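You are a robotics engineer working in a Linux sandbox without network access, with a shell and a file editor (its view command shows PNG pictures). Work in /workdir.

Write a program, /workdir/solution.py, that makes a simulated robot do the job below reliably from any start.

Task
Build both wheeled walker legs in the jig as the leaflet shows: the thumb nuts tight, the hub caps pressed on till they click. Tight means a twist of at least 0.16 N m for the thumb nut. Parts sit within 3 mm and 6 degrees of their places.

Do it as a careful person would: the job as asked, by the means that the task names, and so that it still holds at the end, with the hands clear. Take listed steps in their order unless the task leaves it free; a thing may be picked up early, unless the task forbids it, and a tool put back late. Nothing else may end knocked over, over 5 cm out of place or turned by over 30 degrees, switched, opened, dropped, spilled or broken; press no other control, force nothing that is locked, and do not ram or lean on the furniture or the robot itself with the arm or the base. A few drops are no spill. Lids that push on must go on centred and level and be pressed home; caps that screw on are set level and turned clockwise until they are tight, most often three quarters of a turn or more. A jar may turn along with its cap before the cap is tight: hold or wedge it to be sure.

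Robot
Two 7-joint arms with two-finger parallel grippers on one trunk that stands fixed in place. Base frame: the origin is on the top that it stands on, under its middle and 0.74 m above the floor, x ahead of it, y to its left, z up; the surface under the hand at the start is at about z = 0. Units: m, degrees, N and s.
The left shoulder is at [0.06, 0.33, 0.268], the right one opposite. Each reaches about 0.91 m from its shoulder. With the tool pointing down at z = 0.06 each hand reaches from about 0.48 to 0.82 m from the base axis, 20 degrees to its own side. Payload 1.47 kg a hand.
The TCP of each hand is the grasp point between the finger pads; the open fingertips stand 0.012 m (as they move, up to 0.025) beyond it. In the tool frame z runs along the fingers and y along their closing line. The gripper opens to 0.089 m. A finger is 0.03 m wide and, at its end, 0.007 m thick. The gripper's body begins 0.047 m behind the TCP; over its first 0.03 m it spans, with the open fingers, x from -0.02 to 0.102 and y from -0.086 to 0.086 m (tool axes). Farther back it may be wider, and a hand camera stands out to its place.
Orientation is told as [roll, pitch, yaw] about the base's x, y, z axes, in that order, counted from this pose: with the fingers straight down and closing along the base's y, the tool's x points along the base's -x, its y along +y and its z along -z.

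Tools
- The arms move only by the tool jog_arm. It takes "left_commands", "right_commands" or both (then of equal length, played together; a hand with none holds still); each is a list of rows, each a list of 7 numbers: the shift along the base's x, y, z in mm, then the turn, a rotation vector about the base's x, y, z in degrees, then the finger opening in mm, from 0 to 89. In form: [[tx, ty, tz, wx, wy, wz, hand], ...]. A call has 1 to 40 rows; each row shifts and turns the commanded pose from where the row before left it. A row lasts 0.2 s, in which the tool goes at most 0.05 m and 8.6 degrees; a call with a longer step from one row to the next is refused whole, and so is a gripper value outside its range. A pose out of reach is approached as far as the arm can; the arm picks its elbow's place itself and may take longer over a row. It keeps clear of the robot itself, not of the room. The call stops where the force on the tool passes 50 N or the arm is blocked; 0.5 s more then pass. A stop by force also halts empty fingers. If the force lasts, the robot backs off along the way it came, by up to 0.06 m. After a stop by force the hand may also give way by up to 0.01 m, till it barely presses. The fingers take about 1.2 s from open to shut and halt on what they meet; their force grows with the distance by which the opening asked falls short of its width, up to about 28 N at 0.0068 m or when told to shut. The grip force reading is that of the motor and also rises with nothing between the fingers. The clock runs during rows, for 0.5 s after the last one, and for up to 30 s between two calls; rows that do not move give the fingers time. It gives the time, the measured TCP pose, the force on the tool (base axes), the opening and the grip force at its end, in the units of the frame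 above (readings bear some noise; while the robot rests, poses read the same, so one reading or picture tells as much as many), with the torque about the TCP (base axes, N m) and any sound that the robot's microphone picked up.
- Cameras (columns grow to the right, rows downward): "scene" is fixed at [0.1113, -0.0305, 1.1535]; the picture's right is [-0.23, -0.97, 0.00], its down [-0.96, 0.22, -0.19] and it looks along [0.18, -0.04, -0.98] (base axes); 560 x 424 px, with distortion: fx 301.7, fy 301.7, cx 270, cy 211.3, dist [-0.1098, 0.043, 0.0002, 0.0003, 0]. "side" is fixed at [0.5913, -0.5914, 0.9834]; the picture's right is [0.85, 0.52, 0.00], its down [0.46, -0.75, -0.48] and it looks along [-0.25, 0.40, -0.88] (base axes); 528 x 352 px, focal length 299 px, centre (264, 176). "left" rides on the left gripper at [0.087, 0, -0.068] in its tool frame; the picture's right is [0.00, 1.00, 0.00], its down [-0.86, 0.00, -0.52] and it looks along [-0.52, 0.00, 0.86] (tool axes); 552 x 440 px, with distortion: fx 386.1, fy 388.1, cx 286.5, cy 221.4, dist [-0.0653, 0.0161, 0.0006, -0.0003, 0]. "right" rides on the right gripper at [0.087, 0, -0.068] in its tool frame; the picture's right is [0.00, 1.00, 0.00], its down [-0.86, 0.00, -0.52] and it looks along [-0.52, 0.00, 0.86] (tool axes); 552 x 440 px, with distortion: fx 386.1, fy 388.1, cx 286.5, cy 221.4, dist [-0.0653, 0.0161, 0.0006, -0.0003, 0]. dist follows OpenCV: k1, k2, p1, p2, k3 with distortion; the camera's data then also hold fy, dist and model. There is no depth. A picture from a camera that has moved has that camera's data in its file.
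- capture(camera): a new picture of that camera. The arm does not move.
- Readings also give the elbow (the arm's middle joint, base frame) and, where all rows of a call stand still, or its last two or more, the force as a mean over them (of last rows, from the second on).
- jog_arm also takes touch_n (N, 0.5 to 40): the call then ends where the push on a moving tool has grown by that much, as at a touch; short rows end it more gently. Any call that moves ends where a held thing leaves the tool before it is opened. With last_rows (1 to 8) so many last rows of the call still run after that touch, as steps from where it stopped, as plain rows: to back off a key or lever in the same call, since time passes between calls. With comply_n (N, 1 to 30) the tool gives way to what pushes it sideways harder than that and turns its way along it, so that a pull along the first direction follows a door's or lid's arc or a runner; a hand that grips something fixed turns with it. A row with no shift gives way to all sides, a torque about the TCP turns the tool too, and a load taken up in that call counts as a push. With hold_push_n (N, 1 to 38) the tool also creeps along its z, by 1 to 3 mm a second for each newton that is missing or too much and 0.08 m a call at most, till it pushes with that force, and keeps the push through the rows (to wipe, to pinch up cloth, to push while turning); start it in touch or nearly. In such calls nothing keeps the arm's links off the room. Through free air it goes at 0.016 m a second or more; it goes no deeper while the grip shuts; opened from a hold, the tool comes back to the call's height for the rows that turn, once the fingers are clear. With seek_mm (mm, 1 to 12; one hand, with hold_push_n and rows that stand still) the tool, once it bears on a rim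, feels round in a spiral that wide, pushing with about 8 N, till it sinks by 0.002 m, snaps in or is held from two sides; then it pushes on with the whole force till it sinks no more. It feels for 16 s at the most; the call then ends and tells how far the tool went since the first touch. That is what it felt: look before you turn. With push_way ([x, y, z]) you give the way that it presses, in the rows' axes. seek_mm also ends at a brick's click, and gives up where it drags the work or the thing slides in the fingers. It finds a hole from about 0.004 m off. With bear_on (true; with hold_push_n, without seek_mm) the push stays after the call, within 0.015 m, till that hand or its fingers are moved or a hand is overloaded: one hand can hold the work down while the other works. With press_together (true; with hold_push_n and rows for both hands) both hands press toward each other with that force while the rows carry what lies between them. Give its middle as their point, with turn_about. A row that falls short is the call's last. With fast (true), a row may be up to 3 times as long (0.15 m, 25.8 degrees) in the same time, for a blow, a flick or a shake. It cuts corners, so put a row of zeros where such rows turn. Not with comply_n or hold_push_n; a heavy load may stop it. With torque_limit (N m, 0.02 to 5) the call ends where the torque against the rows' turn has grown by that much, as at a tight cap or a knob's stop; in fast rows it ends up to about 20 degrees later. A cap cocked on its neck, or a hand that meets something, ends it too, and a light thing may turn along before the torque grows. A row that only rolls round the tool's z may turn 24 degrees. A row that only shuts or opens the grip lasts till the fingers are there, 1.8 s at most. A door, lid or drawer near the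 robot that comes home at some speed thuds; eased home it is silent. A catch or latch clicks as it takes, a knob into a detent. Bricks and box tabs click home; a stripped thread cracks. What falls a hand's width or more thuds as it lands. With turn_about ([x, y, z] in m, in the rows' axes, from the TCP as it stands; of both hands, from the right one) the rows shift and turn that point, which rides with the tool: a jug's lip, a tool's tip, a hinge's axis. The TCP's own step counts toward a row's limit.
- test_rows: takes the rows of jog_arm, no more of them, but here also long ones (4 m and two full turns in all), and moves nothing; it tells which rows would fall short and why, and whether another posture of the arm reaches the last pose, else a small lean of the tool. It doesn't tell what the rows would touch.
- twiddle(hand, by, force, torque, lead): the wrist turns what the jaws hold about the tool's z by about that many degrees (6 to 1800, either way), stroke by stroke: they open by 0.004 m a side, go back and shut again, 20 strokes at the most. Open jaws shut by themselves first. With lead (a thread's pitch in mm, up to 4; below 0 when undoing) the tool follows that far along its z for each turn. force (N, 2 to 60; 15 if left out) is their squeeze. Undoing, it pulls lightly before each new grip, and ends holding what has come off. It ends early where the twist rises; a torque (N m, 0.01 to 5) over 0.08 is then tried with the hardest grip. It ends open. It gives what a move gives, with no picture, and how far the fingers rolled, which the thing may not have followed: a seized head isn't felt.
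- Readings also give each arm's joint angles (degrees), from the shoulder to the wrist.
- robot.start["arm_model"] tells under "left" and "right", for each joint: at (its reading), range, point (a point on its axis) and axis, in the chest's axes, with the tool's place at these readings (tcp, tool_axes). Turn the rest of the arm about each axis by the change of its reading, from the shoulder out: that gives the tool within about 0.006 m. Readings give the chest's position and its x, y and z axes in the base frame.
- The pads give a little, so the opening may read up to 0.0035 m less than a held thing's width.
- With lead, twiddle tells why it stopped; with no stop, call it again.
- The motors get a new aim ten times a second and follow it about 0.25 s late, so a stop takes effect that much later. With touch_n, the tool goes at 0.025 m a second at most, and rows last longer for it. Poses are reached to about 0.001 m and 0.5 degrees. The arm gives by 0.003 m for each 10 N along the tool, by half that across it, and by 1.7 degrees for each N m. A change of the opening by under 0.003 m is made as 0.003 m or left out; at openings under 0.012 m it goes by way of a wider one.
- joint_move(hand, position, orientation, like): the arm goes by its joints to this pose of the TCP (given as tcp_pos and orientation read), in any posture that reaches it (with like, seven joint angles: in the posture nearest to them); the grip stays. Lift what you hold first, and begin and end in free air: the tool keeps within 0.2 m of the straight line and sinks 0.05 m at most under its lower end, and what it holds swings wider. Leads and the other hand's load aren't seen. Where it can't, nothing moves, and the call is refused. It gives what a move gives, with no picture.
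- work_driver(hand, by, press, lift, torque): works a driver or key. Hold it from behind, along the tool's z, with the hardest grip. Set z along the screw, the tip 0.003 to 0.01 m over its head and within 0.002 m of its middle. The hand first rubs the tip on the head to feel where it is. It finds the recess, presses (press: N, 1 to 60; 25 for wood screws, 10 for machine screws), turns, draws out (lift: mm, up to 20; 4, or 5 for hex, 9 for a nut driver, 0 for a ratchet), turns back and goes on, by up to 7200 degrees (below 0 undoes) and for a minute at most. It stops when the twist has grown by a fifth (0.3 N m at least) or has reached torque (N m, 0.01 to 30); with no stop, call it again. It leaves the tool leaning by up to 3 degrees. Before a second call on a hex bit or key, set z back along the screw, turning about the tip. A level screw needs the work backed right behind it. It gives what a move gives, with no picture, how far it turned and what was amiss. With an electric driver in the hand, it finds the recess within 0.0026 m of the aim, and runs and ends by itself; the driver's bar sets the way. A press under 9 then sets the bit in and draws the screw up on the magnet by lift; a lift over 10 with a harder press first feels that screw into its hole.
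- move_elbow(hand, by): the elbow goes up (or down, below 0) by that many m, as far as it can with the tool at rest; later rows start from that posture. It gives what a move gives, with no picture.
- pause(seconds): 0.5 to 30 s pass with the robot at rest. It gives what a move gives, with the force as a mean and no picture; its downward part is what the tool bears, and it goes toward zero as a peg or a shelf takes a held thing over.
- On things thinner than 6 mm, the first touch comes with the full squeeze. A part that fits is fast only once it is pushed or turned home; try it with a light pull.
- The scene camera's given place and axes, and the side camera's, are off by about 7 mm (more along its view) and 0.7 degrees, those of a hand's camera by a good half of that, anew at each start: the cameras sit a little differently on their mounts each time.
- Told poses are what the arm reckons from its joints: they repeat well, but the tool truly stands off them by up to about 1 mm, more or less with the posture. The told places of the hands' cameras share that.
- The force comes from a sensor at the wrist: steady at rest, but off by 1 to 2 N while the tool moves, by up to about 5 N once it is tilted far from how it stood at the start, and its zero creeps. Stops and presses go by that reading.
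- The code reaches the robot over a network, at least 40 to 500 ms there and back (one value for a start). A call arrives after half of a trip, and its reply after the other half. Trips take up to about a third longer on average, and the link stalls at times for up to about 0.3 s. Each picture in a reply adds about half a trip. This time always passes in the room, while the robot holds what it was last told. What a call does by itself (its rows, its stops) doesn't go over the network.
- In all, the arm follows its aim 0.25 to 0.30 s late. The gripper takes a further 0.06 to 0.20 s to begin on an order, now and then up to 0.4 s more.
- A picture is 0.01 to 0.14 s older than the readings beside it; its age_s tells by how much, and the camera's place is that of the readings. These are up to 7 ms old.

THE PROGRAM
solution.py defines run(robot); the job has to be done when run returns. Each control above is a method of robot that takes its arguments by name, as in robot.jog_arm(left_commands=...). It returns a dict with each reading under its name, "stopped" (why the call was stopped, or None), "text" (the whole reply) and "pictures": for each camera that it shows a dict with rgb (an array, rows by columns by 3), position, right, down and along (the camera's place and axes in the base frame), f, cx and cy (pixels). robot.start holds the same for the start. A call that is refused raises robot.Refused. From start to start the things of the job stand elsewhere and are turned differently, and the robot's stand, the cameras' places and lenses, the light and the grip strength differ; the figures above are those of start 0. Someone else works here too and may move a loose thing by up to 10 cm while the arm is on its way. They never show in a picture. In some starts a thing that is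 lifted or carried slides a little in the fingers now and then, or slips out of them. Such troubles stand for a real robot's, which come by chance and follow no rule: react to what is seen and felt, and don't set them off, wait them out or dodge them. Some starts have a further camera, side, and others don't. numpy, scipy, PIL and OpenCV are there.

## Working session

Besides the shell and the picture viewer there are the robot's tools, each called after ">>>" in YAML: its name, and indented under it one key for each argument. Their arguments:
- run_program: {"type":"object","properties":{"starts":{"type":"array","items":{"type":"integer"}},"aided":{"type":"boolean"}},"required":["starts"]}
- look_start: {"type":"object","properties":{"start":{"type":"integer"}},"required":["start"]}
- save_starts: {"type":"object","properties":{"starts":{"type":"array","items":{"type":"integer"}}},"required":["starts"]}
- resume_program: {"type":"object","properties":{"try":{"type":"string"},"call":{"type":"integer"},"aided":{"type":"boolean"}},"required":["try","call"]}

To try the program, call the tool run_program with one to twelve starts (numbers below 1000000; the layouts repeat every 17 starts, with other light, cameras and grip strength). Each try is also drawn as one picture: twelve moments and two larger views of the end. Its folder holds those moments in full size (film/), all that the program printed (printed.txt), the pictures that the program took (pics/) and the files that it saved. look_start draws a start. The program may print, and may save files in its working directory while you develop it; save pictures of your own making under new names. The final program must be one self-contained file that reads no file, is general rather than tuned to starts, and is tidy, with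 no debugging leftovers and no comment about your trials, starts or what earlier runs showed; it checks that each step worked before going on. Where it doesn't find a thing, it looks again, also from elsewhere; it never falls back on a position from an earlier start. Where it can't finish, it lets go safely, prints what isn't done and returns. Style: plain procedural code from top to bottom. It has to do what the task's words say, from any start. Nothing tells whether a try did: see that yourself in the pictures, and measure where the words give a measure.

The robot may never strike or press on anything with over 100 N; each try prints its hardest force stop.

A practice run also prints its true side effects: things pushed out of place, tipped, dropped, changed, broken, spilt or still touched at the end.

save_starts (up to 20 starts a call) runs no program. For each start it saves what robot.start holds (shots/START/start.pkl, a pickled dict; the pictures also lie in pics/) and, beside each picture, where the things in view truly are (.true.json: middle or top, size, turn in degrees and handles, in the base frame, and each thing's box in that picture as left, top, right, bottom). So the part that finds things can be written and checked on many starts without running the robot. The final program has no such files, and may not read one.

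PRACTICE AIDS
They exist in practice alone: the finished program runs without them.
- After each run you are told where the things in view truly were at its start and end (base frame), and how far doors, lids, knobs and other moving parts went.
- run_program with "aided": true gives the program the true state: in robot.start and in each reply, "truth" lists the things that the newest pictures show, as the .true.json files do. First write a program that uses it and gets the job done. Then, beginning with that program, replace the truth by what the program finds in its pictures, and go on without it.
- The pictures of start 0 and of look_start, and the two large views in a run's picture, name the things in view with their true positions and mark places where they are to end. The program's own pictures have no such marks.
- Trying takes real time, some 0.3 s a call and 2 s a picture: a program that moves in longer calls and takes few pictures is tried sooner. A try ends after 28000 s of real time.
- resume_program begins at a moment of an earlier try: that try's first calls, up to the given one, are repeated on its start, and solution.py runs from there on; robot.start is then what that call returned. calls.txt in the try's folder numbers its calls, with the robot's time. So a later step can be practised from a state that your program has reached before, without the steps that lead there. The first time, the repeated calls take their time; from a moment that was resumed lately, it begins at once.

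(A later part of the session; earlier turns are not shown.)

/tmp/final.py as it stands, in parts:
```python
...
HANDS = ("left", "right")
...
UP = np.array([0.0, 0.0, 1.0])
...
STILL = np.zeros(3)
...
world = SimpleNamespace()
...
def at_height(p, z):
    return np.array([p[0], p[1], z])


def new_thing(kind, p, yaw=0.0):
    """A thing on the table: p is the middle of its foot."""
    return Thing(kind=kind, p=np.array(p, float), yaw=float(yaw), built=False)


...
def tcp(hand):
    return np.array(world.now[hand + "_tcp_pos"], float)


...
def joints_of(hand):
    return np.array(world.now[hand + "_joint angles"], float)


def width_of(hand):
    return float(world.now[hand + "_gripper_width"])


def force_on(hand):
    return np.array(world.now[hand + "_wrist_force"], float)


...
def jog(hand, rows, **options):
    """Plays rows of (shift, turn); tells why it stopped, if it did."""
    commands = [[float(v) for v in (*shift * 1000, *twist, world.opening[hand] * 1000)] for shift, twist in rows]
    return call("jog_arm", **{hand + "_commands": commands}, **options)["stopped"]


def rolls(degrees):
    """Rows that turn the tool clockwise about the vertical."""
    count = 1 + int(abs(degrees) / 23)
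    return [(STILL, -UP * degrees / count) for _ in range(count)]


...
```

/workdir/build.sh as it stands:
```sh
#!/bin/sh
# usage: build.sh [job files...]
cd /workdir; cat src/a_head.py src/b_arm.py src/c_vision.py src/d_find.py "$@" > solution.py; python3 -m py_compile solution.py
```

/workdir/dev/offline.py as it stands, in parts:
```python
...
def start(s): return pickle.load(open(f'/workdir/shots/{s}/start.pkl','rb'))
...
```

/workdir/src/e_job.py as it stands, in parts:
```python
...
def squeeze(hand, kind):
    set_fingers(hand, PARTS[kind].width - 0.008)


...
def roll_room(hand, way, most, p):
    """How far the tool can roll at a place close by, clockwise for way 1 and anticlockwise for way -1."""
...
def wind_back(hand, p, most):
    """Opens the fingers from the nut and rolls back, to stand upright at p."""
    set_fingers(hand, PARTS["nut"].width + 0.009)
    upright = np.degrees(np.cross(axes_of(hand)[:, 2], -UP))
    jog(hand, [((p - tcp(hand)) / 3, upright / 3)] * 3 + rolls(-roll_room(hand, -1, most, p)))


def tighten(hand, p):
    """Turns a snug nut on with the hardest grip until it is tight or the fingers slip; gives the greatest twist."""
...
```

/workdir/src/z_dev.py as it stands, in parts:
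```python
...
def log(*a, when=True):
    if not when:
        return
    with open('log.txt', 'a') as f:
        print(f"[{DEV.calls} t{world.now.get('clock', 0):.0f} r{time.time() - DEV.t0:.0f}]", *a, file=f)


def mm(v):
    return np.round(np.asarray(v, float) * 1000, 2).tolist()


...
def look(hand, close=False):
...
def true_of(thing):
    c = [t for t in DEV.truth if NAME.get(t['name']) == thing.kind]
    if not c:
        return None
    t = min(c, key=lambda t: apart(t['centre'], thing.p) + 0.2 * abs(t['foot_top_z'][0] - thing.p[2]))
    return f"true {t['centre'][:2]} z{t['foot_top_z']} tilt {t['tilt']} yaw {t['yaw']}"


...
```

>>> run_program:
  starts: [205,206,207,208,209,210,211,212,213,214,215,216]

```text
start 205: the program ran to its end; ended at 1193 s after 651 calls; force stops 0; side effects: none; picture: runs/019_start205/film.png
truly, at the start (base frame, m): walker leg middle [0.397, -0.22, 0.045], turned -88.0 degrees; spacer middle [0.443, 0.304, 0.026], turned -90.0 degrees; ball bearing middle [0.444, 0.362, 0.024], turned -90.0 degrees; walker wheel middle [0.206, 0.231, 0.018], turned -154.0 degrees; ball bearing middle [0.444, 0.42, 0.024], turned -90.0 degrees; walker leg middle [0.423, -0.298, 0.045], turned -87.0 degrees; spacer middle [0.435, -0.371, 0.026], turned -94.0 degrees; ball bearing middle [0.431, -0.429, 0.024], turned -94.0 degrees; walker wheel middle [0.398, 0.141, 0.018], turned -117.0 degrees; ball bearing middle [0.426, -0.487, 0.024], turned -94.0 degrees; thumb nut middle [0.217, 0.089, 0.006], turned 112.0 degrees; hub cap middle [0.677, 0.298, 0.013], turned 150.0 degrees; thumb nut middle [0.271, -0.474, 0.006], turned -174.0 degrees; hub cap middle [0.548, -0.374, 0.013], turned -5.0 degrees; right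 parts board middle [0.431, -0.429, 0.013], turned -94.0 degrees; walker leaflet middle [0.679, -0.06, 0.133], turned -90.0 degrees
truly, at the end (base frame, m): walker leg middle [0.391, 0.012, 0.057], turned -90.0 degrees; spacer middle [0.276, 0.012, 0.046], turned 165.0 degrees; ball bearing middle [0.276, 0.012, 0.055], turned -135.0 degrees; walker wheel middle [0.276, -0.132, 0.071], turned 176.0 degrees; ball bearing middle [0.276, 0.012, 0.086], turned 144.0 degrees; walker leg middle [0.39, -0.132, 0.057], turned -90.0 degrees; spacer middle [0.275, -0.131, 0.046], turned -92.0 degrees; ball bearing middle [0.276, -0.132, 0.055], turned -16.0 degrees; walker wheel middle [0.276, 0.012, 0.071], turned -147.0 degrees; ball bearing middle [0.276, -0.131, 0.086], turned -14.0 degrees; hub cap middle [0.276, -0.132, 0.096], turned 92.0 degrees; thumb nut middle [0.275, -0.132, 0.097], turned -144.0 degrees; hub cap middle [0.276, 0.012, 0.096], turned 56.0 degrees; right parts board middle [0.431, -0.429, 0.013], turned -94.0 degrees; walker leaflet middle [0.679, -0.06, 0.133], turned -90.0 degrees
Both walker legs are built.

start 206: the program ran to its end; ended at 1288 s after 699 calls; force stops 0; side effects: none; picture: runs/019_start206/film.png
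truly, at the start (base frame, m): walker leg middle [0.275, -0.268, 0.045], turned -85.0 degrees; spacer middle [0.394, 0.225, 0.026], turned -75.0 degrees; ball bearing middle [0.379, 0.281, 0.024], turned -75.0 degrees; walker wheel middle [0.611, 0.251, 0.018], turned -85.0 degrees; ball bearing middle [0.363, 0.336, 0.024], turned -75.0 degrees; walker leg middle [0.349, -0.337, 0.045], turned -87.0 degrees; spacer middle [0.37, -0.442, 0.026], turned -110.0 degrees; ball bearing middle [0.351, -0.496, 0.024], turned -110.0 degrees; walker wheel middle [0.457, 0.085, 0.018], turned 74.0 degrees; ball bearing middle [0.331, -0.55, 0.024], turned -110.0 degrees; thumb nut middle [0.344, 0.063, 0.006], turned 25.0 degrees; hub cap middle [0.135, 0.044, 0.013], turned -81.0 degrees; thumb nut middle [0.226, -0.443, 0.006], turned 61.0 degrees; hub cap middle [0.54, -0.559, 0.013], turned -159.0 degrees; right parts board middle [0.351, -0.496, 0.013], turned -110.0 degrees; walker leaflet middle [0.672, -0.191, 0.133], turned -89.0 degrees
truly, at the end (base frame, m): walker leg middle [0.39, -0.039, 0.057], turned -90.0 degrees; ball bearing middle [0.276, -0.038, 0.055], turned -57.0 degrees; walker wheel middle [0.276, -0.181, 0.071], turned -145.0 degrees; ball bearing middle [0.275, -0.039, 0.086], turned -133.0 degrees; walker leg middle [0.391, -0.182, 0.057], turned -90.0 degrees; ball bearing middle [0.276, -0.181, 0.055], turned -26.0 degrees; walker wheel middle [0.275, -0.038, 0.071], turned 43.0 degrees; ball bearing middle [0.276, -0.181, 0.086], turned -14.0 degrees; thumb nut middle [0.276, -0.181, 0.097], turned 50.0 degrees; hub cap middle [0.275, -0.038, 0.096], turned -113.0 degrees; thumb nut middle [0.275, -0.038, 0.097], turned 142.0 degrees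; hub cap middle [0.276, -0.181, 0.096], turned -131.0 degrees; left parts board middle [0.379, 0.281, 0.013], turned -75.0 degrees; right parts board middle [0.351, -0.496, 0.013], turned -110.0 degrees; walker leaflet middle [0.672, -0.191, 0.133], turned -89.0 degrees
Both walker legs are built.

start 207: the program ran to its end; ended at 867 s after 523 calls; force stops 0; side effects: none; picture: runs/019_start207/film.png
truly, at the start (base frame, m): walker leg middle [0.327, -0.177, 0.045], turned -90.0 degrees; spacer middle [0.431, 0.364, 0.026], turned -82.0 degrees; ball bearing middle [0.423, 0.422, 0.024], turned -82.0 degrees; walker wheel middle [0.251, 0.447, 0.018], turned 19.0 degrees; ball bearing middle [0.414, 0.479, 0.024], turned -82.0 degrees; walker leg middle [0.297, -0.373, 0.045], turned 172.0 degrees; spacer middle [0.412, -0.259, 0.026], turned -92.0 degrees; ball bearing middle [0.41, -0.316, 0.024], turned -92.0 degrees; walker wheel middle [0.404, 0.188, 0.018], turned -66.0 degrees; ball bearing middle [0.409, -0.374, 0.024], turned -92.0 degrees; thumb nut middle [0.542, 0.294, 0.006], turned 91.0 degrees; hub cap middle [0.592, 0.369, 0.013], turned 17.0 degrees; thumb nut middle [0.6, -0.314, 0.006], turned -30.0 degrees; hub cap middle [0.195, -0.359, 0.013], turned -148.0 degrees; right parts board middle [0.41, -0.316, 0.013], turned -92.0 degrees; walker leaflet middle [0.608, 0.003, 0.133], turned -88.0 degrees
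truly, at the end (base frame, m): walker leg middle [0.341, 0.062, 0.057], turned -90.0 degrees; ball bearing middle [0.226, 0.061, 0.055], turned -154.0 degrees; walker wheel middle [0.226, -0.081, 0.071], turned -51.0 degrees; ball bearing middle [0.226, 0.061, 0.086], turned -123.0 degrees; walker leg middle [0.341, -0.081, 0.057], turned -90.0 degrees; ball bearing middle [0.226, -0.081, 0.056], turned -27.0 degrees; walker wheel middle [0.226, 0.061, 0.071], turned -100.0 degrees; ball bearing middle [0.226, -0.081, 0.087], turned -14.0 degrees; thumb nut middle [0.618, 0.2, 0.009], turned 145.0 degrees; hub cap middle [0.592, 0.369, 0.013], turned 17.0 degrees; thumb nut middle [0.6, -0.314, 0.006], turned -30.0 degrees; hub cap middle [0.195, -0.359, 0.013], turned -148.0 degrees; left parts board middle [0.423, 0.422, 0.013], turned -82.0 degrees; right parts board middle [0.41, -0.316, 0.013], turned -92.0 degrees; walker leaflet middle [0.608, 0.002, 0.133], turned -88.0 degrees
Not finished: a nut has got away and cannot be found. Still to be fitted: left nut, right nut, left cap, right cap.

start 208: the program ran to its end; ended at 1335 s after 738 calls; force stops 0; side effects: none; picture: runs/019_start208/film.png
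truly, at the start (base frame, m): walker leg middle [0.341, -0.315, 0.045], turned -80.0 degrees; spacer middle [0.362, 0.227, 0.026], turned -72.0 degrees; ball bearing middle [0.344, 0.282, 0.024], turned -72.0 degrees; walker wheel middle [0.128, 0.129, 0.018], turned 17.0 degrees; ball bearing middle [0.326, 0.337, 0.024], turned -72.0 degrees; walker leg middle [0.2, -0.556, 0.045], turned 152.0 degrees; spacer middle [0.335, -0.418, 0.026], turned -84.0 degrees; ball bearing middle [0.342, -0.476, 0.024], turned -84.0 degrees; walker wheel middle [0.405, 0.087, 0.018], turned -152.0 degrees; ball bearing middle [0.348, -0.533, 0.024], turned -84.0 degrees; thumb nut middle [0.282, 0.159, 0.006], turned -118.0 degrees; hub cap middle [0.562, 0.207, 0.013], turned 169.0 degrees; thumb nut middle [0.6, -0.442, 0.006], turned 7.0 degrees; hub cap middle [0.517, -0.562, 0.013], turned 70.0 degrees; walker leaflet middle [0.629, -0.11, 0.133], turned -90.0 degrees; right parts board middle [0.342, -0.476, 0.013], turned -84.0 degrees
truly, at the end (base frame, m): walker leg middle [0.34, -0.039, 0.057], turned -90.0 degrees; ball bearing middle [0.225, -0.039, 0.055], turned -144.0 degrees; walker wheel middle [0.226, -0.181, 0.071], turned -47.0 degrees; ball bearing middle [0.225, -0.039, 0.086], turned -74.0 degrees; walker leg middle [0.341, -0.182, 0.057], turned -90.0 degrees; ball bearing middle [0.226, -0.181, 0.055], turned -53.0 degrees; walker wheel middle [0.225, -0.039, 0.071], turned 178.0 degrees; ball bearing middle [0.226, -0.181, 0.086], turned -14.0 degrees; hub cap middle [0.225, -0.039, 0.096], turned 123.0 degrees; thumb nut middle [0.226, -0.181, 0.097], turned 67.0 degrees; hub cap middle [0.226, -0.181, 0.096], turned 61.0 degrees; left parts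 board middle [0.344, 0.282, 0.013], turned -72.0 degrees; walker leaflet middle [0.629, -0.11, 0.133], turned -90.0 degrees; right parts board middle [0.341, -0.476, 0.013], turned -84.0 degrees
Both walker legs are built.

start 209: the program ran to its end; ended at 1640 s after 807 calls; force stops 0; side effects: none; picture: runs/019_start209/film.png
truly, at the start (base frame, m): walker leg middle [0.495, -0.435, 0.045], turned -162.0 degrees; spacer middle [0.54, 0.347, 0.026], turned -54.0 degrees; ball bearing middle [0.506, 0.394, 0.024], turned -54.0 degrees; walker wheel middle [0.227, 0.452, 0.018], turned 116.0 degrees; ball bearing middle [0.472, 0.44, 0.024], turned -54.0 degrees; walker leg middle [0.241, -0.18, 0.045], turned -122.0 degrees; spacer middle [0.314, -0.368, 0.026], turned -90.0 degrees; ball bearing middle [0.314, -0.426, 0.024], turned -90.0 degrees; walker wheel middle [0.057, 0.174, 0.018], turned -169.0 degrees; ball bearing middle [0.313, -0.484, 0.024], turned -90.0 degrees; thumb nut middle [0.171, -0.032, 0.006], turned 163.0 degrees; hub cap middle [0.372, 0.176, 0.013], turned 149.0 degrees; thumb nut middle [0.236, -0.3, 0.006], turned 151.0 degrees; hub cap middle [0.214, -0.376, 0.013], turned -78.0 degrees; walker leaflet middle [0.615, -0.01, 0.133], turned -92.0 degrees; right parts board middle [0.314, -0.426, 0.013], turned -90.0 degrees
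truly, at the end (base frame, m): walker leg middle [0.341, -0.081, 0.057], turned -90.0 degrees; ball bearing middle [0.226, 0.061, 0.055], turned -147.0 degrees; walker wheel middle [0.226, -0.081, 0.071], turned 58.0 degrees; ball bearing middle [0.226, 0.061, 0.086], turned -141.0 degrees; walker leg middle [0.341, 0.061, 0.057], turned -90.0 degrees; ball bearing middle [0.226, -0.081, 0.055], turned -73.0 degrees; walker wheel middle [0.226, 0.061, 0.071], turned 165.0 degrees; ball bearing middle [0.226, -0.081, 0.086], turned -44.0 degrees; thumb nut middle [0.226, 0.061, 0.096], turned 163.0 degrees; hub cap middle [0.372, 0.176, 0.013], turned 149.0 degrees; thumb nut middle [0.236, -0.299, 0.006], turned 146.0 degrees; hub cap middle [0.214, -0.376, 0.013], turned -78.0 degrees; walker leaflet middle [0.615, -0.01, 0.133], turned -92.0 degrees; right parts board middle [0.314, -0.426, 0.013], turned -90.0 degrees
Not finished: a nut does not get tight. Still to be fitted: left nut, right nut, left cap, right cap.

start 210: the program ran to its end; ended at 1249 s after 705 calls; force stops 0; side effects: none; picture: runs/019_start210/film.png
truly, at the start (base frame, m): walker leg middle [0.287, -0.295, 0.045], turned 80.0 degrees; ball bearing middle [0.386, 0.28, 0.024], turned -68.0 degrees; walker wheel middle [0.133, 0.173, 0.018], turned 43.0 degrees; ball bearing middle [0.365, 0.334, 0.024], turned -68.0 degrees; walker leg middle [0.115, -0.435, 0.045], turned 100.0 degrees; spacer middle [0.33, -0.433, 0.026], turned -67.0 degrees; ball bearing middle [0.353, -0.487, 0.024], turned -67.0 degrees; walker wheel middle [0.38, 0.086, 0.018], turned 24.0 degrees; ball bearing middle [0.376, -0.54, 0.024], turned -67.0 degrees; thumb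 nut middle [0.246, 0.038, 0.006], turned 9.0 degrees; hub cap middle [0.564, 0.219, 0.013], turned 49.0 degrees; thumb nut middle [0.26, -0.54, 0.006], turned -60.0 degrees; hub cap middle [0.489, -0.593, 0.013], turned -38.0 degrees; walker leaflet middle [0.629, -0.115, 0.133], turned -91.0 degrees; right parts board middle [0.353, -0.487, 0.013], turned -67.0 degrees; left parts board middle [0.386, 0.28, 0.013], turned -68.0 degrees
truly, at the end (base frame, m): walker leg middle [0.341, -0.039, 0.057], turned -90.0 degrees; ball bearing middle [0.226, -0.038, 0.055], turned -124.0 degrees; walker wheel middle [0.226, -0.181, 0.071], turned 13.0 degrees; ball bearing middle [0.226, -0.039, 0.087], turned -138.0 degrees; walker leg middle [0.341, -0.182, 0.057], turned -90.0 degrees; walker wheel middle [0.226, -0.038, 0.071], turned -9.0 degrees; ball bearing middle [0.226, -0.181, 0.086], turned 32.0 degrees; thumb nut middle [0.226, -0.181, 0.097], turned 17.0 degrees; hub cap middle [0.226, -0.038, 0.096], turned -3.0 degrees; thumb nut middle [0.226, -0.038, 0.097], turned 95.0 degrees; hub cap middle [0.226, -0.181, 0.096], turned 14.0 degrees; left parts board middle [0.386, 0.28, 0.013], turned -68.0 degrees; right parts board middle [0.353, -0.487, 0.013], turned -67.0 degrees; walker leaflet middle [0.629, -0.115, 0.133], turned -91.0 degrees
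Both walker legs are built.

start 211: the program ran to its end; ended at 1269 s after 708 calls; force stops 0; side effects: none; picture: runs/019_start211/film.png
truly, at the start (base frame, m): walker leg middle [0.217, -0.04, 0.045], turned -4.0 degrees; spacer middle [0.435, 0.276, 0.026], turned -99.0 degrees; ball bearing middle [0.444, 0.333, 0.024], turned -99.0 degrees; walker wheel middle [0.095, 0.17, 0.018], turned -16.0 degrees; ball bearing middle [0.452, 0.39, 0.024], turned -99.0 degrees; walker leg middle [0.261, -0.255, 0.045], turned -84.0 degrees; spacer middle [0.56, -0.305, 0.026], turned -111.0 degrees; ball bearing middle [0.539, -0.359, 0.024], turned -111.0 degrees; walker wheel middle [0.426, 0.145, 0.018], turned -30.0 degrees; ball bearing middle [0.518, -0.414, 0.024], turned -111.0 degrees; thumb nut middle [0.338, 0.311, 0.006], turned -157.0 degrees; hub cap middle [0.536, 0.275, 0.013], turned 71.0 degrees; thumb nut middle [0.486, -0.194, 0.006], turned -132.0 degrees; hub cap middle [0.354, -0.492, 0.013], turned -24.0 degrees; walker leaflet middle [0.664, -0.015, 0.133], turned -93.0 degrees; right parts board middle [0.539, -0.359, 0.013], turned -111.0 degrees
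truly, at the end (base frame, m): walker leg middle [0.391, -0.133, 0.057], turned -90.0 degrees; ball bearing middle [0.276, 0.012, 0.055], turned -161.0 degrees; walker wheel middle [0.276, -0.132, 0.071], turned -64.0 degrees; ball bearing middle [0.276, -0.132, 0.086], turned 165.0 degrees; walker leg middle [0.391, 0.012, 0.057], turned -90.0 degrees; ball bearing middle [0.276, -0.132, 0.055], turned -84.0 degrees; walker wheel middle [0.276, 0.013, 0.071], turned 86.0 degrees; ball bearing middle [0.276, 0.012, 0.087], turned 9.0 degrees; thumb nut middle [0.276, -0.132, 0.097], turned 41.0 degrees; hub cap middle [0.276, 0.013, 0.096], turned 11.0 degrees; thumb nut middle [0.276, 0.012, 0.097], turned -13.0 degrees; hub cap middle [0.276, -0.132, 0.096], turned 19.0 degrees; left parts board middle [0.444, 0.333, 0.013], turned -99.0 degrees; walker leaflet middle [0.664, -0.015, 0.133], turned -93.0 degrees; right parts board middle [0.539, -0.359, 0.013], turned -111.0 degrees
Both walker legs are built.

start 212: the program ran to its end; ended at 1423 s after 698 calls; force stops 0; side effects: none; picture: runs/019_start212/film.png
truly, at the start (base frame, m): walker leg middle [0.389, -0.209, 0.045], turned 87.0 degrees; spacer middle [0.476, 0.32, 0.026], turned -60.0 degrees; ball bearing middle [0.447, 0.37, 0.024], turned -60.0 degrees; walker wheel middle [0.235, 0.219, 0.018], turned 125.0 degrees; ball bearing middle [0.418, 0.42, 0.024], turned -60.0 degrees; walker leg middle [0.27, -0.417, 0.045], turned 176.0 degrees; spacer middle [0.454, -0.291, 0.026], turned -84.0 degrees; ball bearing middle [0.46, -0.348, 0.024], turned -84.0 degrees; walker wheel middle [0.48, 0.154, 0.018], turned -96.0 degrees; ball bearing middle [0.466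, -0.406, 0.024], turned -84.0 degrees; thumb nut middle [0.356, 0.133, 0.006], turned 46.0 degrees; hub cap middle [0.623, 0.269, 0.013], turned 103.0 degrees; thumb nut middle [0.333, -0.398, 0.006], turned 85.0 degrees; hub cap middle [0.424, -0.481, 0.013], turned 14.0 degrees; walker leaflet middle [0.678, -0.078, 0.133], turned -89.0 degrees; right parts board middle [0.46, -0.348, 0.013], turned -84.0 degrees
truly, at the end (base frame, m): walker leg middle [0.39, 0.012, 0.057], turned -90.0 degrees; ball bearing middle [0.275, 0.012, 0.055], turned -124.0 degrees; walker wheel middle [0.274, -0.132, 0.071], turned 79.0 degrees; ball bearing middle [0.274, -0.132, 0.086], turned -127.0 degrees; walker leg middle [0.39, -0.132, 0.057], turned -90.0 degrees; ball bearing middle [0.274, -0.132, 0.055], turned -36.0 degrees; walker wheel middle [0.275, 0.013, 0.071], turned -125.0 degrees; ball bearing middle [0.275, 0.013, 0.086], turned -8.0 degrees; hub cap middle [0.275, 0.013, 0.096], turned 54.0 degrees; thumb nut middle [0.275, -0.132, 0.097], turned 168.0 degrees; hub cap middle [0.275, -0.132, 0.096], turned 76.0 degrees; left parts board middle [0.447, 0.37, 0.013], turned -60.0 degrees; right parts board middle [0.46, -0.348, 0.013], turned -84.0 degrees; walker leaflet middle [0.678, -0.078, 0.133], turned -89.0 degrees
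Both walker legs are built.

start 213: the program ran to its end; ended at 1387 s after 734 calls; force stops 0; side effects: none; picture: runs/019_start213/film.png
truly, at the start (base frame, m): walker leg middle [0.305, -0.166, 0.045], turned -96.0 degrees; walker wheel middle [0.211, 0.404, 0.018], turned -16.0 degrees; walker leg middle [0.31, -0.255, 0.045], turned -86.0 degrees; spacer middle [0.354, -0.337, 0.026], turned -73.0 degrees; ball bearing middle [0.371, -0.392, 0.024], turned -73.0 degrees; walker wheel middle [0.42, 0.205, 0.018], turned -90.0 degrees; ball bearing middle [0.388, -0.448, 0.024], turned -73.0 degrees; thumb nut middle [0.218, 0.145, 0.006], turned -40.0 degrees; thumb nut middle [0.259, -0.327, 0.006], turned 38.0 degrees; hub cap middle [0.503, -0.246, 0.013], turned 164.0 degrees; right parts board middle [0.371, -0.392, 0.013], turned -73.0 degrees; walker leaflet middle [0.626, 0.031, 0.133], turned -92.0 degrees
truly, at the end (base frame, m): walker leg middle [0.341, 0.062, 0.057], turned -90.0 degrees; walker wheel middle [0.226, -0.081, 0.071], turned 114.0 degrees; walker leg middle [0.341, -0.082, 0.057], turned -90.0 degrees; walker wheel middle [0.226, 0.062, 0.071], turned -78.0 degrees; hub cap middle [0.226, -0.081, 0.096], turned 132.0 degrees; hub cap middle [0.226, 0.062, 0.096], turned -136.0 degrees; right parts board middle [0.37, -0.392, 0.013], turned -73.0 degrees; walker leaflet middle [0.626, 0.031, 0.133], turned -92.0 degrees
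Both walker legs are built.

start 214: the program ran to its end; ended at 1446 s after 796 calls; force stops 0; side effects: none; picture: runs/019_start214/film.png
truly, at the start (base frame, m): walker leg middle [0.23, -0.085, 0.045], turned -90.0 degrees; spacer middle [0.316, 0.355, 0.026], turned -89.0 degrees; ball bearing middle [0.315, 0.413, 0.024], turned -89.0 degrees; walker wheel middle [0.453, 0.465, 0.018], turned 104.0 degrees; ball bearing middle [0.315, 0.471, 0.024], turned -89.0 degrees; walker leg middle [0.229, -0.146, 0.045], turned -92.0 degrees; spacer middle [0.262, -0.272, 0.026], turned -119.0 degrees; ball bearing middle [0.233, -0.322, 0.024], turned -119.0 degrees; walker wheel middle [0.121, 0.452, 0.018], turned -180.0 degrees; ball bearing middle [0.205, -0.373, 0.024], turned -119.0 degrees; thumb nut middle [0.267, 0.274, 0.006], turned 43.0 degrees; hub cap middle [-0.002, 0.232, 0.013], turned -74.0 degrees; thumb nut middle [0.347, -0.037, 0.006], turned -135.0 degrees; hub cap middle [0.049, -0.124, 0.013], turned -112.0 degrees; walker leaflet middle [0.508, 0.08, 0.133], turned -87.0 degrees; right parts board middle [0.233, -0.322, 0.013], turned -119.0 degrees
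truly, at the end (base frame, m): walker leg middle [0.241, 0.162, 0.057], turned -90.0 degrees; walker wheel middle [0.126, 0.161, 0.071], turned 84.0 degrees; walker leg middle [0.241, 0.018, 0.057], turned -90.0 degrees; walker wheel middle [0.125, 0.018, 0.071], turned -133.0 degrees; ball bearing middle [0.125, 0.018, 0.087], turned -105.0 degrees; thumb nut middle [0.126, 0.162, 0.097], turned 30.0 degrees; hub cap middle [0.126, 0.161, 0.096], turned -2.0 degrees; thumb nut middle [0.126, 0.018, 0.097], turned 37.0 degrees; hub cap middle [0.125, 0.017, 0.096], turned 167.0 degrees; walker leaflet middle [0.508, 0.08, 0.133], turned -87.0 degrees; right parts board middle [0.233, -0.322, 0.013], turned -119.0 degrees
Both walker legs are built.

start 215: the program ran to its end; ended at 1144 s after 673 calls; force stops 0; side effects: none; picture: runs/019_start215/film.png
truly, at the start (base frame, m): walker leg middle [0.176, -0.157, 0.045], turned 78.0 degrees; spacer middle [0.4, 0.297, 0.026], turned -95.0 degrees; ball bearing middle [0.405, 0.355, 0.024], turned -95.0 degrees; walker wheel middle [0.214, 0.426, 0.018], turned -143.0 degrees; ball bearing middle [0.409, 0.412, 0.024], turned -95.0 degrees; walker leg middle [0.265, -0.246, 0.045], turned -95.0 degrees; spacer middle [0.331, -0.369, 0.026], turned -99.0 degrees; ball bearing middle [0.322, -0.426, 0.024], turned -99.0 degrees; walker wheel middle [0.415, 0.164, 0.018], turned -141.0 degrees; ball bearing middle [0.313, -0.484, 0.024], turned -99.0 degrees; thumb nut middle [0.569, 0.276, 0.006], turned 9.0 degrees; hub cap middle [0.174, 0.158, 0.013], turned 136.0 degrees; thumb nut middle [0.458, -0.239, 0.006], turned 81.0 degrees; hub cap middle [0.469, -0.494, 0.013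], turned 119.0 degrees; walker leaflet middle [0.624, -0.065, 0.133], turned -92.0 degrees; right parts board middle [0.322, -0.426, 0.013], turned -99.0 degrees
truly, at the end (base frame, m): walker leg middle [0.341, 0.062, 0.057], turned -90.0 degrees; ball bearing middle [0.226, 0.062, 0.055], turned -175.0 degrees; walker wheel middle [0.226, -0.081, 0.071], turned 127.0 degrees; ball bearing middle [0.226, 0.062, 0.087], turned -169.0 degrees; walker leg middle [0.341, -0.082, 0.057], turned -90.0 degrees; spacer middle [0.226, -0.082, 0.046], turned -49.0 degrees; ball bearing middle [0.226, -0.081, 0.055], turned 1.0 degrees; walker wheel middle [0.226, 0.063, 0.071], turned -171.0 degrees; ball bearing middle [0.226, -0.081, 0.086], turned -52.0 degrees; thumb nut middle [0.226, 0.063, 0.097], turned 47.0 degrees; hub cap middle [0.226, 0.063, 0.096], turned 116.0 degrees; thumb nut middle [0.226, -0.081, 0.097], turned 57.0 degrees; hub cap middle [0.227, -0.081, 0.096], turned -111.0 degrees; left parts board middle [0.405, 0.355, 0.013], turned -95.0 degrees; walker leaflet middle [0.624, -0.065, 0.133], turned -92.0 degrees; right parts board middle [0.322, -0.426, 0.013], turned -99.0 degrees
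Both walker legs are built.

start 216: the program ran to its end; ended at 1183 s after 657 calls; force stops 0; side effects: none; picture: runs/019_start216/film.png
truly, at the start (base frame, m): walker leg middle [0.395, -0.329, 0.045], turned -94.0 degrees; spacer middle [0.517, 0.193, 0.026], turned -74.0 degrees; ball bearing middle [0.501, 0.249, 0.024], turned -74.0 degrees; walker wheel middle [0.186, 0.13, 0.018], turned -144.0 degrees; ball bearing middle [0.485, 0.305, 0.024], turned -74.0 degrees; walker leg middle [0.378, -0.403, 0.045], turned -91.0 degrees; spacer middle [0.444, -0.495, 0.026], turned -92.0 degrees; ball bearing middle [0.442, -0.553, 0.024], turned -92.0 degrees; walker wheel middle [0.434, 0.043, 0.018], turned -162.0 degrees; ball bearing middle [0.44, -0.611, 0.024], turned -92.0 degrees; thumb nut middle [0.218, 0.006, 0.006], turned 154.0 degrees; hub cap middle [0.377, 0.17, 0.013], turned -144.0 degrees; thumb nut middle [0.597, -0.463, 0.006], turned 99.0 degrees; hub cap middle [0.361, -0.61, 0.013], turned -162.0 degrees; walker leaflet middle [0.667, -0.144, 0.133], turned -88.0 degrees; right parts board middle [0.442, -0.553, 0.013], turned -92.0 degrees
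truly, at the end (base frame, m): walker leg middle [0.391, -0.088, 0.057], turned -90.0 degrees; ball bearing middle [0.276, -0.088, 0.086], turned -147.0 degrees; walker wheel middle [0.276, -0.233, 0.071], turned 166.0 degrees; ball bearing middle [0.276, -0.232, 0.086], turned -155.0 degrees; walker leg middle [0.391, -0.233, 0.057], turned -90.0 degrees; ball bearing middle [0.276, -0.088, 0.055], turned -14.0 degrees; walker wheel middle [0.276, -0.087, 0.071], turned 168.0 degrees; ball bearing middle [0.276, -0.232, 0.055], turned -62.0 degrees; thumb nut middle [0.276, -0.088, 0.097], turned 139.0 degrees; hub cap middle [0.276, -0.233, 0.096], turned 176.0 degrees; thumb nut middle [0.276, -0.232, 0.097], turned 68.0 degrees; hub cap middle [0.276, -0.087, 0.096], turned -83.0 degrees; walker leaflet middle [0.667, -0.144, 0.133], turned -88.0 degrees; right parts board middle [0.442, -0.553, 0.013], turned -92.0 degrees
Both walker legs are built.
```

```bash
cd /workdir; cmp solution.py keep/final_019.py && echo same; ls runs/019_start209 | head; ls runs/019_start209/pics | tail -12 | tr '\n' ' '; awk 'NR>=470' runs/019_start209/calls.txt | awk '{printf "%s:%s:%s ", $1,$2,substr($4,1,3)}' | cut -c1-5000
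```

```text
same
calls.txt
film
film.png
pics
printed.txt
solution.py
593_left.json 593_left.png 597_left.json 597_left.png 602_left.json 602_left.png 608_left.json 608_left.png 611_left.json 611_left.png 870_left.json 870_left.png 470:800.1:jog 471:803.9:jog 472:804.9:jog 473:806.0:jog 474:807.0:jog 475:808.0:jog 476:809.3:jog 477:810.7:jog 478:811.8:jog 479:812.8:jog 480:813.9:pau 481:814.0:cap 482:817.2:joi 483:818.3:pau 484:818.4:cap 485:822.4:joi 486:824.9:joi 487:826.6:joi 488:827.7:pau 489:827.8:cap 490:835.0:jog 491:836.1:pau 492:836.1:cap 493:837.5:jog 494:839.1:jog 495:841.1:jog 496:842.2:pau 497:842.3:cap 498:844.4:jog 499:845.6:jog 500:846.9:jog 501:848.5:jog 502:849.6:pau 503:849.7:cap 504:852.9:joi 505:854.0:pau 506:854.1:cap 507:860.5:jog 508:861.5:pau 509:861.6:cap 510:863.0:jog 511:864.7:jog 512:866.7:jog 513:867.8:pau 514:867.9:cap 515:870.5:jog 516:871.7:jog 517:872.9:jog 518:874.5:jog 519:875.6:pau 520:875.7:cap 521:878.9:joi 522:880.0:pau 523:880.1:cap 524:886.4:jog 525:887.5:pau 526:887.6:cap 527:889.5:jog 528:892.3:jog 529:894.4:joi 530:895.5:pau 531:895.6:cap 532:899.2:joi 533:900.9:joi 534:903.7:joi 535:904.8:pau 536:904.9:cap 537:909.8:joi 538:910.9:joi 539:912.0:pau 540:912.1:cap 541:918.4:jog 542:919.5:pau 543:919.6:cap 544:921.1:jog 545:922.8:jog 546:924.8:jog 547:925.9:pau 548:926.0:cap 549:928.7:jog 550:930.9:joi 551:933.2:joi 552:934.5:jog 553:935.6:pau 554:935.7:cap 555:937.0:jog 556:938.1:pau 557:938.2:cap 558:939.1:jog 559:940.2:jog 560:941.2:jog 561:943.9:jog 562:946.0:jog 563:947.2:jog 564:951.3:jog 565:953.1:jog 566:957.2:jog 567:958.4:jog 568:962.6:jog 569:964.4:jog 570:968.2:jog 571:969.4:jog 572:973.5:jog 573:975.3:jog 574:979.0:jog 575:980.2:jog 576:984.4:jog 577:986.4:jog 578:990.5:jog 579:991.5:jog 580:995.6:jog 581:997.4:jog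 582:1001.5:jog 583:1002.7:jog 584:1006.8:jog 585:1008.6:jog 586:1013.1:jog 587:1014.3:jog 588:1018.4:jog 589:1020.4:jog 590:1024.5:jog 591:1025.7:jog 592:1030.0:jog 593:1031.8:jog 594:1035.8:jog 595:1037.1:jog 596:1041.2:jog 597:1043.2:jog 598:1047.2:jog 599:1048.5:jog 600:1052.6:jog 601:1054.6:jog 602:1058.7:jog 603:1059.7:jog 604:1063.8:jog 605:1065.8:jog 606:1070.3:jog 607:1071.5:jog 608:1075.7:jog 609:1077.7:jog 610:1082.1:jog 611:1083.4:jog 612:1087.5:jog 613:1089.5:jog 614:1093.9:jog 615:1095.0:jog 616:1099.0:jog 617:1101.0:jog 618:1106.3:jog 619:1107.3:jog 620:1111.5:jog 621:1113.3:jog 622:1117.9:jog 623:1119.1:jog 624:1123.3:jog 625:1125.1:jog 626:1128.8:jog 627:1129.8:jog 628:1133.9:jog 629:1135.7:jog 630:1139.3:jog 631:1140.6:jog 632:1144.7:jog 633:1146.5:jog 634:1150.9:jog 635:1152.2:jog 636:1156.4:jog 637:1158.4:jog 638:1162.1:jog 639:1163.2:jog 640:1167.4:jog 641:1169.4:jog 642:1173.5:jog 643:1174.5:jog 644:1178.6:jog 645:1180.6:jog 646:1185.0:jog 647:1186.3:jog 648:1190.5:jog 649:1192.5:jog 650:1196.9:jog 651:1198.2:jog 652:1202.2:jog 653:1204.2:jog 654:1208.7:jog 655:1209.8:jog 656:1213.8:jog 657:1215.8:jog 658:1220.7:jog 659:1221.7:jog 660:1225.8:jog 661:1227.6:jog 662:1231.7:jog 663:1232.9:jog 664:1237.2:jog 665:1239.1:jog 666:1242.8:jog 667:1244.1:jog 668:1248.1:jog 669:1250.1:jog 670:1255.0:jog 671:1256.0:jog 672:1260.1:jog 673:1262.1:jog 674:1267.0:jog 675:1268.2:jog 676:1272.3:jog 677:1274.3:jog 678:1278.9:jog 679:1280.1:jog 680:1284.2:jog 681:1286.0:jog 682:1290.0:jog 683:1291.1:jog 684:1295.2:jog 685:1297.2:jog 686:1302.4:jog 687:1303.7:jog 688:1307.7:jog 689:1309.7:jog 690:1314.2:jog 691:1315.9:jog 692:1319.9:jog 693:1322.1:jog 694:1326.4:jog 695:1327.8:jog 696:1331.9:jog 697:1333.9:jog 698:1338.0:jog 699:1339.2:jog 700:1343.3:jog 701:1345.3:jog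 702:1350.6:jog 703:1351.8:jog 704:1355.9:jog 705:1357.9:jog 706:1361.6:jog 707:1362.8:jog 708:1366.9:jog 709:1368.9:jog 710:1373.4:jog 711:1374.6:jog 712:1378.7:jog 713:1380.5:jog 714:1384.6:jog 715:1385.8:jog 716:1389.9:jog 717:1391.7:jog 718:1395.4:jog 719:1396.6:jog 720:1400.7:jog 721:1402.5:jog 722:1406.2:jog 723:1407.4:jog 724:1411.5:jog 725:1413.5:jog 726:1417.5:jog 727:1419.0:jog 728:1423.1:jog 729:1425.2:jog 730:1428.9:jog 731:1430.2:jog 732:1434.3:jog 733:1436.1:jog 734:1440.6:jog 735:1441.6:jog 736:1445.8:jog 737:1447.8:jog 738:1452.4:jog 739:1453.4:jog 740:1457.6:jog 741:1459.6:jog 742:1463.3:jog 743:1464.5:jog 744:1468.6:jog 745:1470.6:jog 746:1475.0:jog 747:1476.3:jog 748:1480.4:jog 749:1482.2:jog 750:1486.0:jog 751:1487.3:jog 752:1491.4:jog 753:1493.2:jog 754:1497.2:jog 755:1498.5:jog 756:1502.6:jog 757:1504.6:jog 758:1508.6:jog 759:1509.9:jog 760:1514.0:jog 761:1516.0:jog 762:1520.1:jog 763:1521.4:jog 764:1525.4:jog 765:1527.4:jog 766:1532.0:jog 767:1533.7:jog 768:1537.8:jog 769:1539.8:jog 770:1544.8:jog 771:1546.1:jog 772:1550.1:jog 773:1552.1:jog 774:1556.6:jog 775:1557.9:jog 776:1561.9:jog 777:1563.9:jog 778:1568.5:jog 779:1569.7:jog 780:1574.0:jog 781:1576.0:jog 782:1579.6:jog 783:1580.9:jog 784:1585.1:jog 785:1587.1:jog 786:1591.2:jog 787:1592.2:jog 788:1596.3:jog 789:1598.3:jog 790:1602.9:jog 791:1604.5:jog 792:1608.6:jog 793:1610.6:jog 794:1614.7:jog 795:1615.7:jog 796:1619.8:jog 797:1621.8:jog 798:1625.8:jog 799:1627.1:jog 800:1631.2:jog 801:1633.2:jog 802:1634.4:jog 803:1635.5:jog 804:1637.1:jog 805:1638.2:pau 806:1638.3:cap 807:1639.8:jog 
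```

View /workdir/runs/019_start209/film.png

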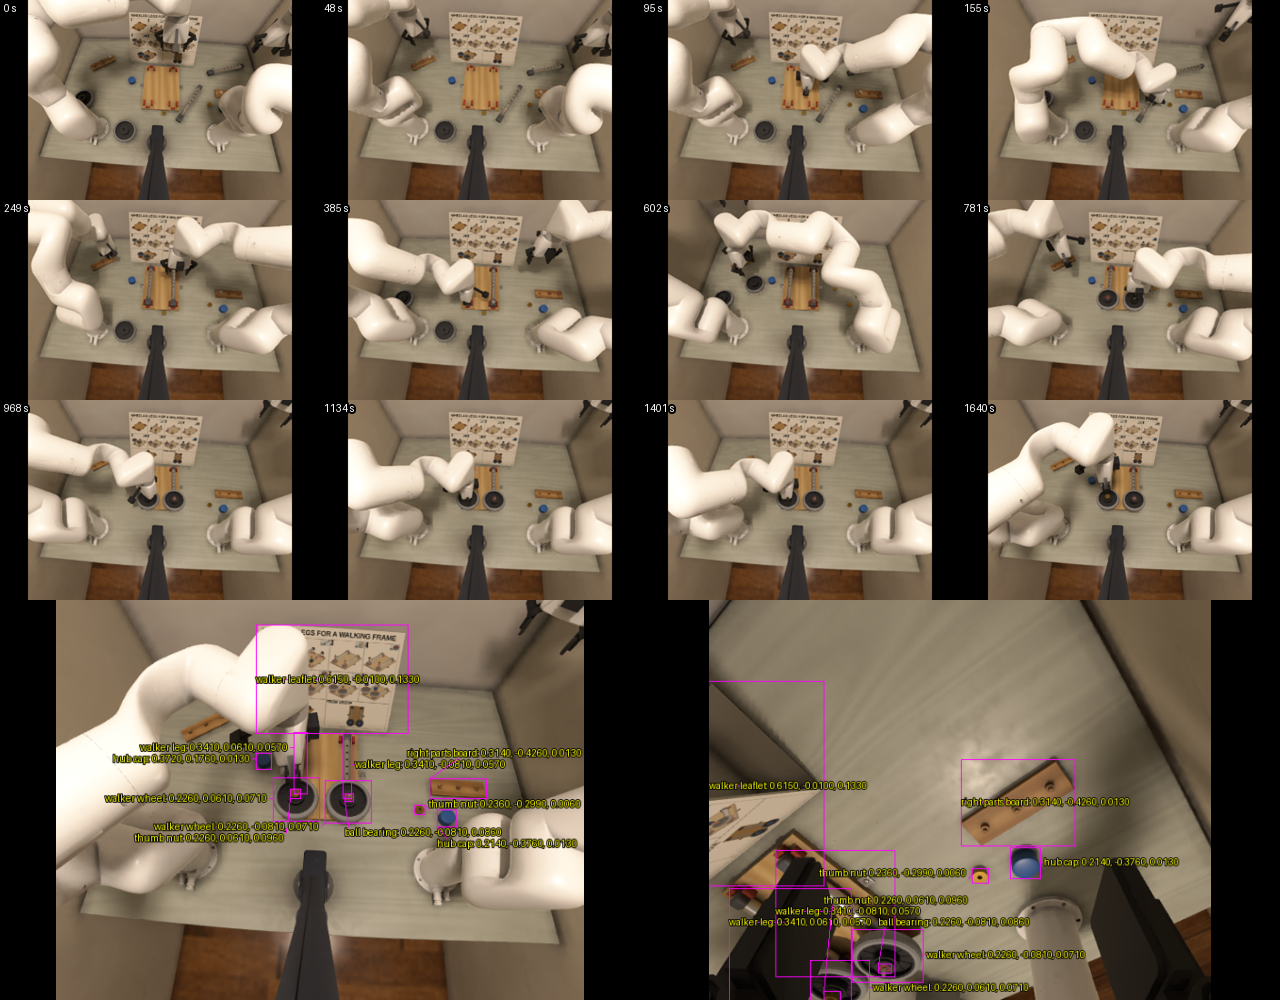

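View /workdir/runs/019_start207/film.png

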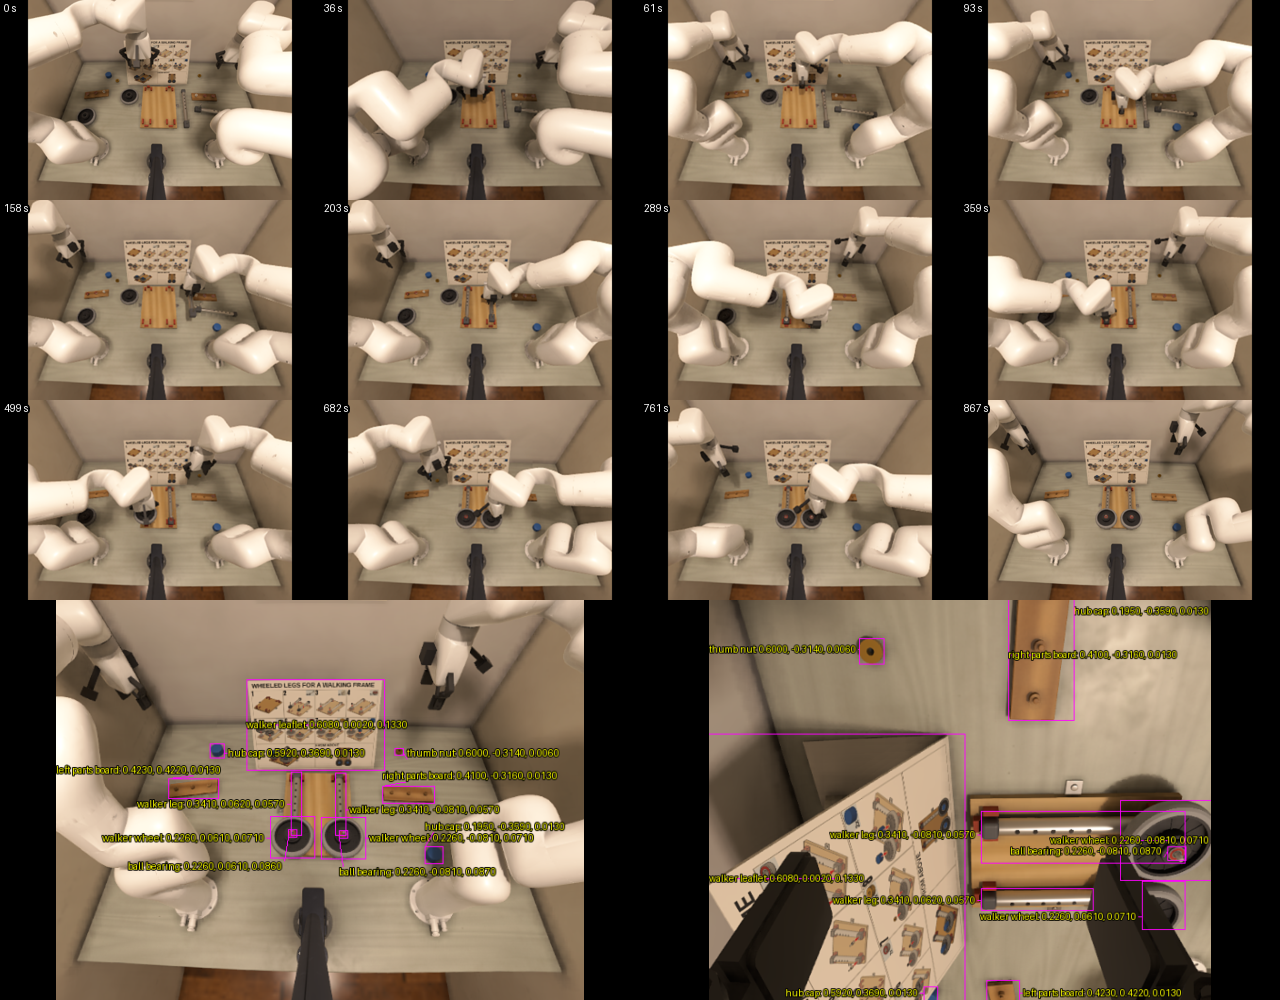

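```bash
cd /workdir; grep -h "stroke\|tighten" runs/017_start158/log.txt | cut -c1-175 | head -24; cat > src/x_nut.py <<'EOF'


def run(robot):
    import traceback
    world.robot, world.now, world.heard, world.grip = robot, robot.start, "", None
    world.rng, world.things, world.lost_at = np.random.default_rng(0), [], {}
    world.opening, world.mount = {'left': 0.018, 'right': 0.089}, dict.fromkeys(HANDS, np.zeros(6))
    world.jig = new_thing('jig', (0.34, -0.01, 0))
    world.leaflet = new_thing('leaflet', (0.519, -0.01, 0), -2); world.leaflet.half_width = 0.222
    hand = 'left'
    log(robot.start['text'][:1500])
    p = at_height(tcp(hand), 0.1195)
    try:
        for k in range(9):
            ahead = roll_room(hand, 1, 320, p)
            log('before', world.now[hand + "_wrist_torque"], force_on(hand), width_of(hand), world.now[hand + "_finger_force"])
            snug = jog(hand, [(-UP * 0.0015, STILL)] + rolls(ahead), torque_limit=0.1)
            log("   stroke", ahead, snug, mm(tcp(hand) - p), force_on(hand), world.now[hand + "_wrist_torque"], width_of(hand), world.now[hand + "_finger_force"], joints_of(hand))
            wind_back(hand, p, 320)
            look(hand, close=True)
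            log('   nut', true_of(new_thing('nut', at_height(p, 0.091))))
            squeeze(hand, "nut")
        for k in range(2):
            log('tighten ->', tighten(hand, p))
            log('   ', world.now['text'][:600])
        wind_back(hand, p, 100)
        look(hand, close=True)
        log('   nut', true_of(new_thing('nut', at_height(p, 0.091))))
    except Exception:
        log(traceback.format_exc())
EOF
./build.sh src/e_job.py src/z_dev.py src/x_nut.py
```

```text
[546 t879 r1817]    stroke 120 False [-0.39, -0.2, 7.68] [-1.9 -2.   2.7] [0.09, -0.12, 0.02] 0.0252 [ 56.3   0.   10.7 135.1   0.2  45.  156.8]
[550 t890 r1847]    stroke 320 False [-0.69, 0.4, -1.32] [-4.2  0.2  2.5] [0.02, -0.12, 0.02] 0.0256 [ 48.4   0.9  18.6 135.9  -0.2  42.9 157.2]
[554 t900 r1872]    stroke 320 False [-0.39, -0.0, -1.62] [-3.8  0.5 -0.3] [0.19, -0.13, 0.03] 0.0256 [ 43.7   1.1  23.4 135.7  -0.8  43.3 157.7]
[558 t912 r1911]    stroke 320 False [-0.49, 0.8, -1.42] [-3.9  0.8  0.5] [0.12, -0.12, 0.01] 0.0252 [ 41.1   1.2  26.  135.6  -0.7  43.2 157.7]
[562 t924 r1944]    stroke 320 False [-0.59, 0.8, -1.92] [-3.7 -0.5  0.2] [0.06, -0.14, 0.03] 0.0256 [ 39.7   1.4  27.5 135.4  -1.2  43.5 158.2]
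[566 t934 r1970]    stroke 320 False [-0.49, 0.3, -1.92] [-4.3 -0.9  1. ] [0.04, -0.14, 0.01] 0.0259 [ 38.4   1.3  28.6 135.6  -0.8  43.4 157.8]
[570 t945 r2000]    stroke 320 False [-0.49, -0.4, -1.02] [-3.9  1.1  0.2] [0.15, -0.16, 0.02] 0.0252 [ 37.9   0.8  29.1 136.   -0.4  42.9 157.1]
[574 t954 r2019]    stroke 320 True [-0.39, 0.1, -0.72] [-0.6 -0.8 -0.5] [0.09, -0.1, -0.08] 0.0252 [ 34.5   1.2  32.6 135.5  -1.3  43.6 -61.6]
[578 t960 r2030]    tighten twist 0.11 -0.01 [-0.29, 0.3, 0.08] [-1.4  0.  -0.7] 0.0256 28.5
[579 t960 r2034]    tighten twist 0.17 -0.01 [-0.29, 0.4, 0.08] [-0.8 -0.5 -0.5] 0.0252 28.1
[580 t962 r2037]    tighten twist 0.26 -0.01 [-0.19, 0.4, 0.08] [-0.4 -0.6 -0.2] 0.0252 27.4
[611 t1011 r2125]    stroke 200 False [-1.03, -0.47, 6.07] [ 1.6 -2.7  1.8] [-0.14, 0.1, 0.04] 0.0259 [  52.5    3.1   15.9  131.6   -1.4   45.2 -160.8]
[615 t1022 r2161]    stroke 320 False [-0.13, -0.27, -0.73] [0.6 0.1 0.2] [0.01, 0.04, 0.03] 0.0252 [  42.     4.4   26.3  131.6   -2.8   44.6 -159.9]
[619 t1033 r2193]    stroke 320 False [-0.23, 0.13, -1.53] [-1.3  0.2  0.8] [0.12, 0.04, 0.03] 0.0256 [  45.3    4.3   23.   131.6   -2.6   44.7 -160. ]
[623 t1043 r2223]    stroke 320 False [-0.33, -0.07, -1.83] [-1.9  0.1  0.5] [0.11, 0.09, -0.01] 0.0259 [  37.4    4.6   30.9  131.8   -3.2   44.4 -159.3]
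[627 t1055 r2251]    stroke 320 False [-0.23, 0.13, -1.33] [ 0.7 -1.   0.3] [-0.02, 0.06, 0.02] 0.0252 [  32.2    4.4   36.1  132.2   -3.9   43.9 -159.1]
[631 t1066 r2274]    stroke 320 False [-0.23, -0.27, -1.13] [-1.6 -0.3  3.9] [0.02, 0.1, 0.04] 0.0256 [  28.8    5.1   39.6  131.6   -4.5   44.6 -158.7]
[635 t1077 r2302]    stroke 320 False [-0.43, 0.13, -1.83] [-2.1 -1.3  1. ] [-0.03, 0.07, 0.04] 0.0259 [  26.9    5.3   41.5  131.7   -5.    44.6 -158.5]
[639 t1085 r2322]    stroke 320 True [-0.13, -0.47, -0.23] [ 0.2 -1.1  0.2] [0.02, 0.09, -0.13] 0.0256 [ 41.1   4.1  27.2 132.   -2.5  44.1 133. ]
[643 t1090 r2338]    tighten twist 0.21 0.01 [0.07, 0.13, 0.07] [0.2 0.  0.2] 0.0252 27.4
[644 t1091 r2344]    tighten twist 0.25 0.01 [0.17, 0.23, -0.03] [ 0.5 -0.1  0.3] 0.0252 27.7
```

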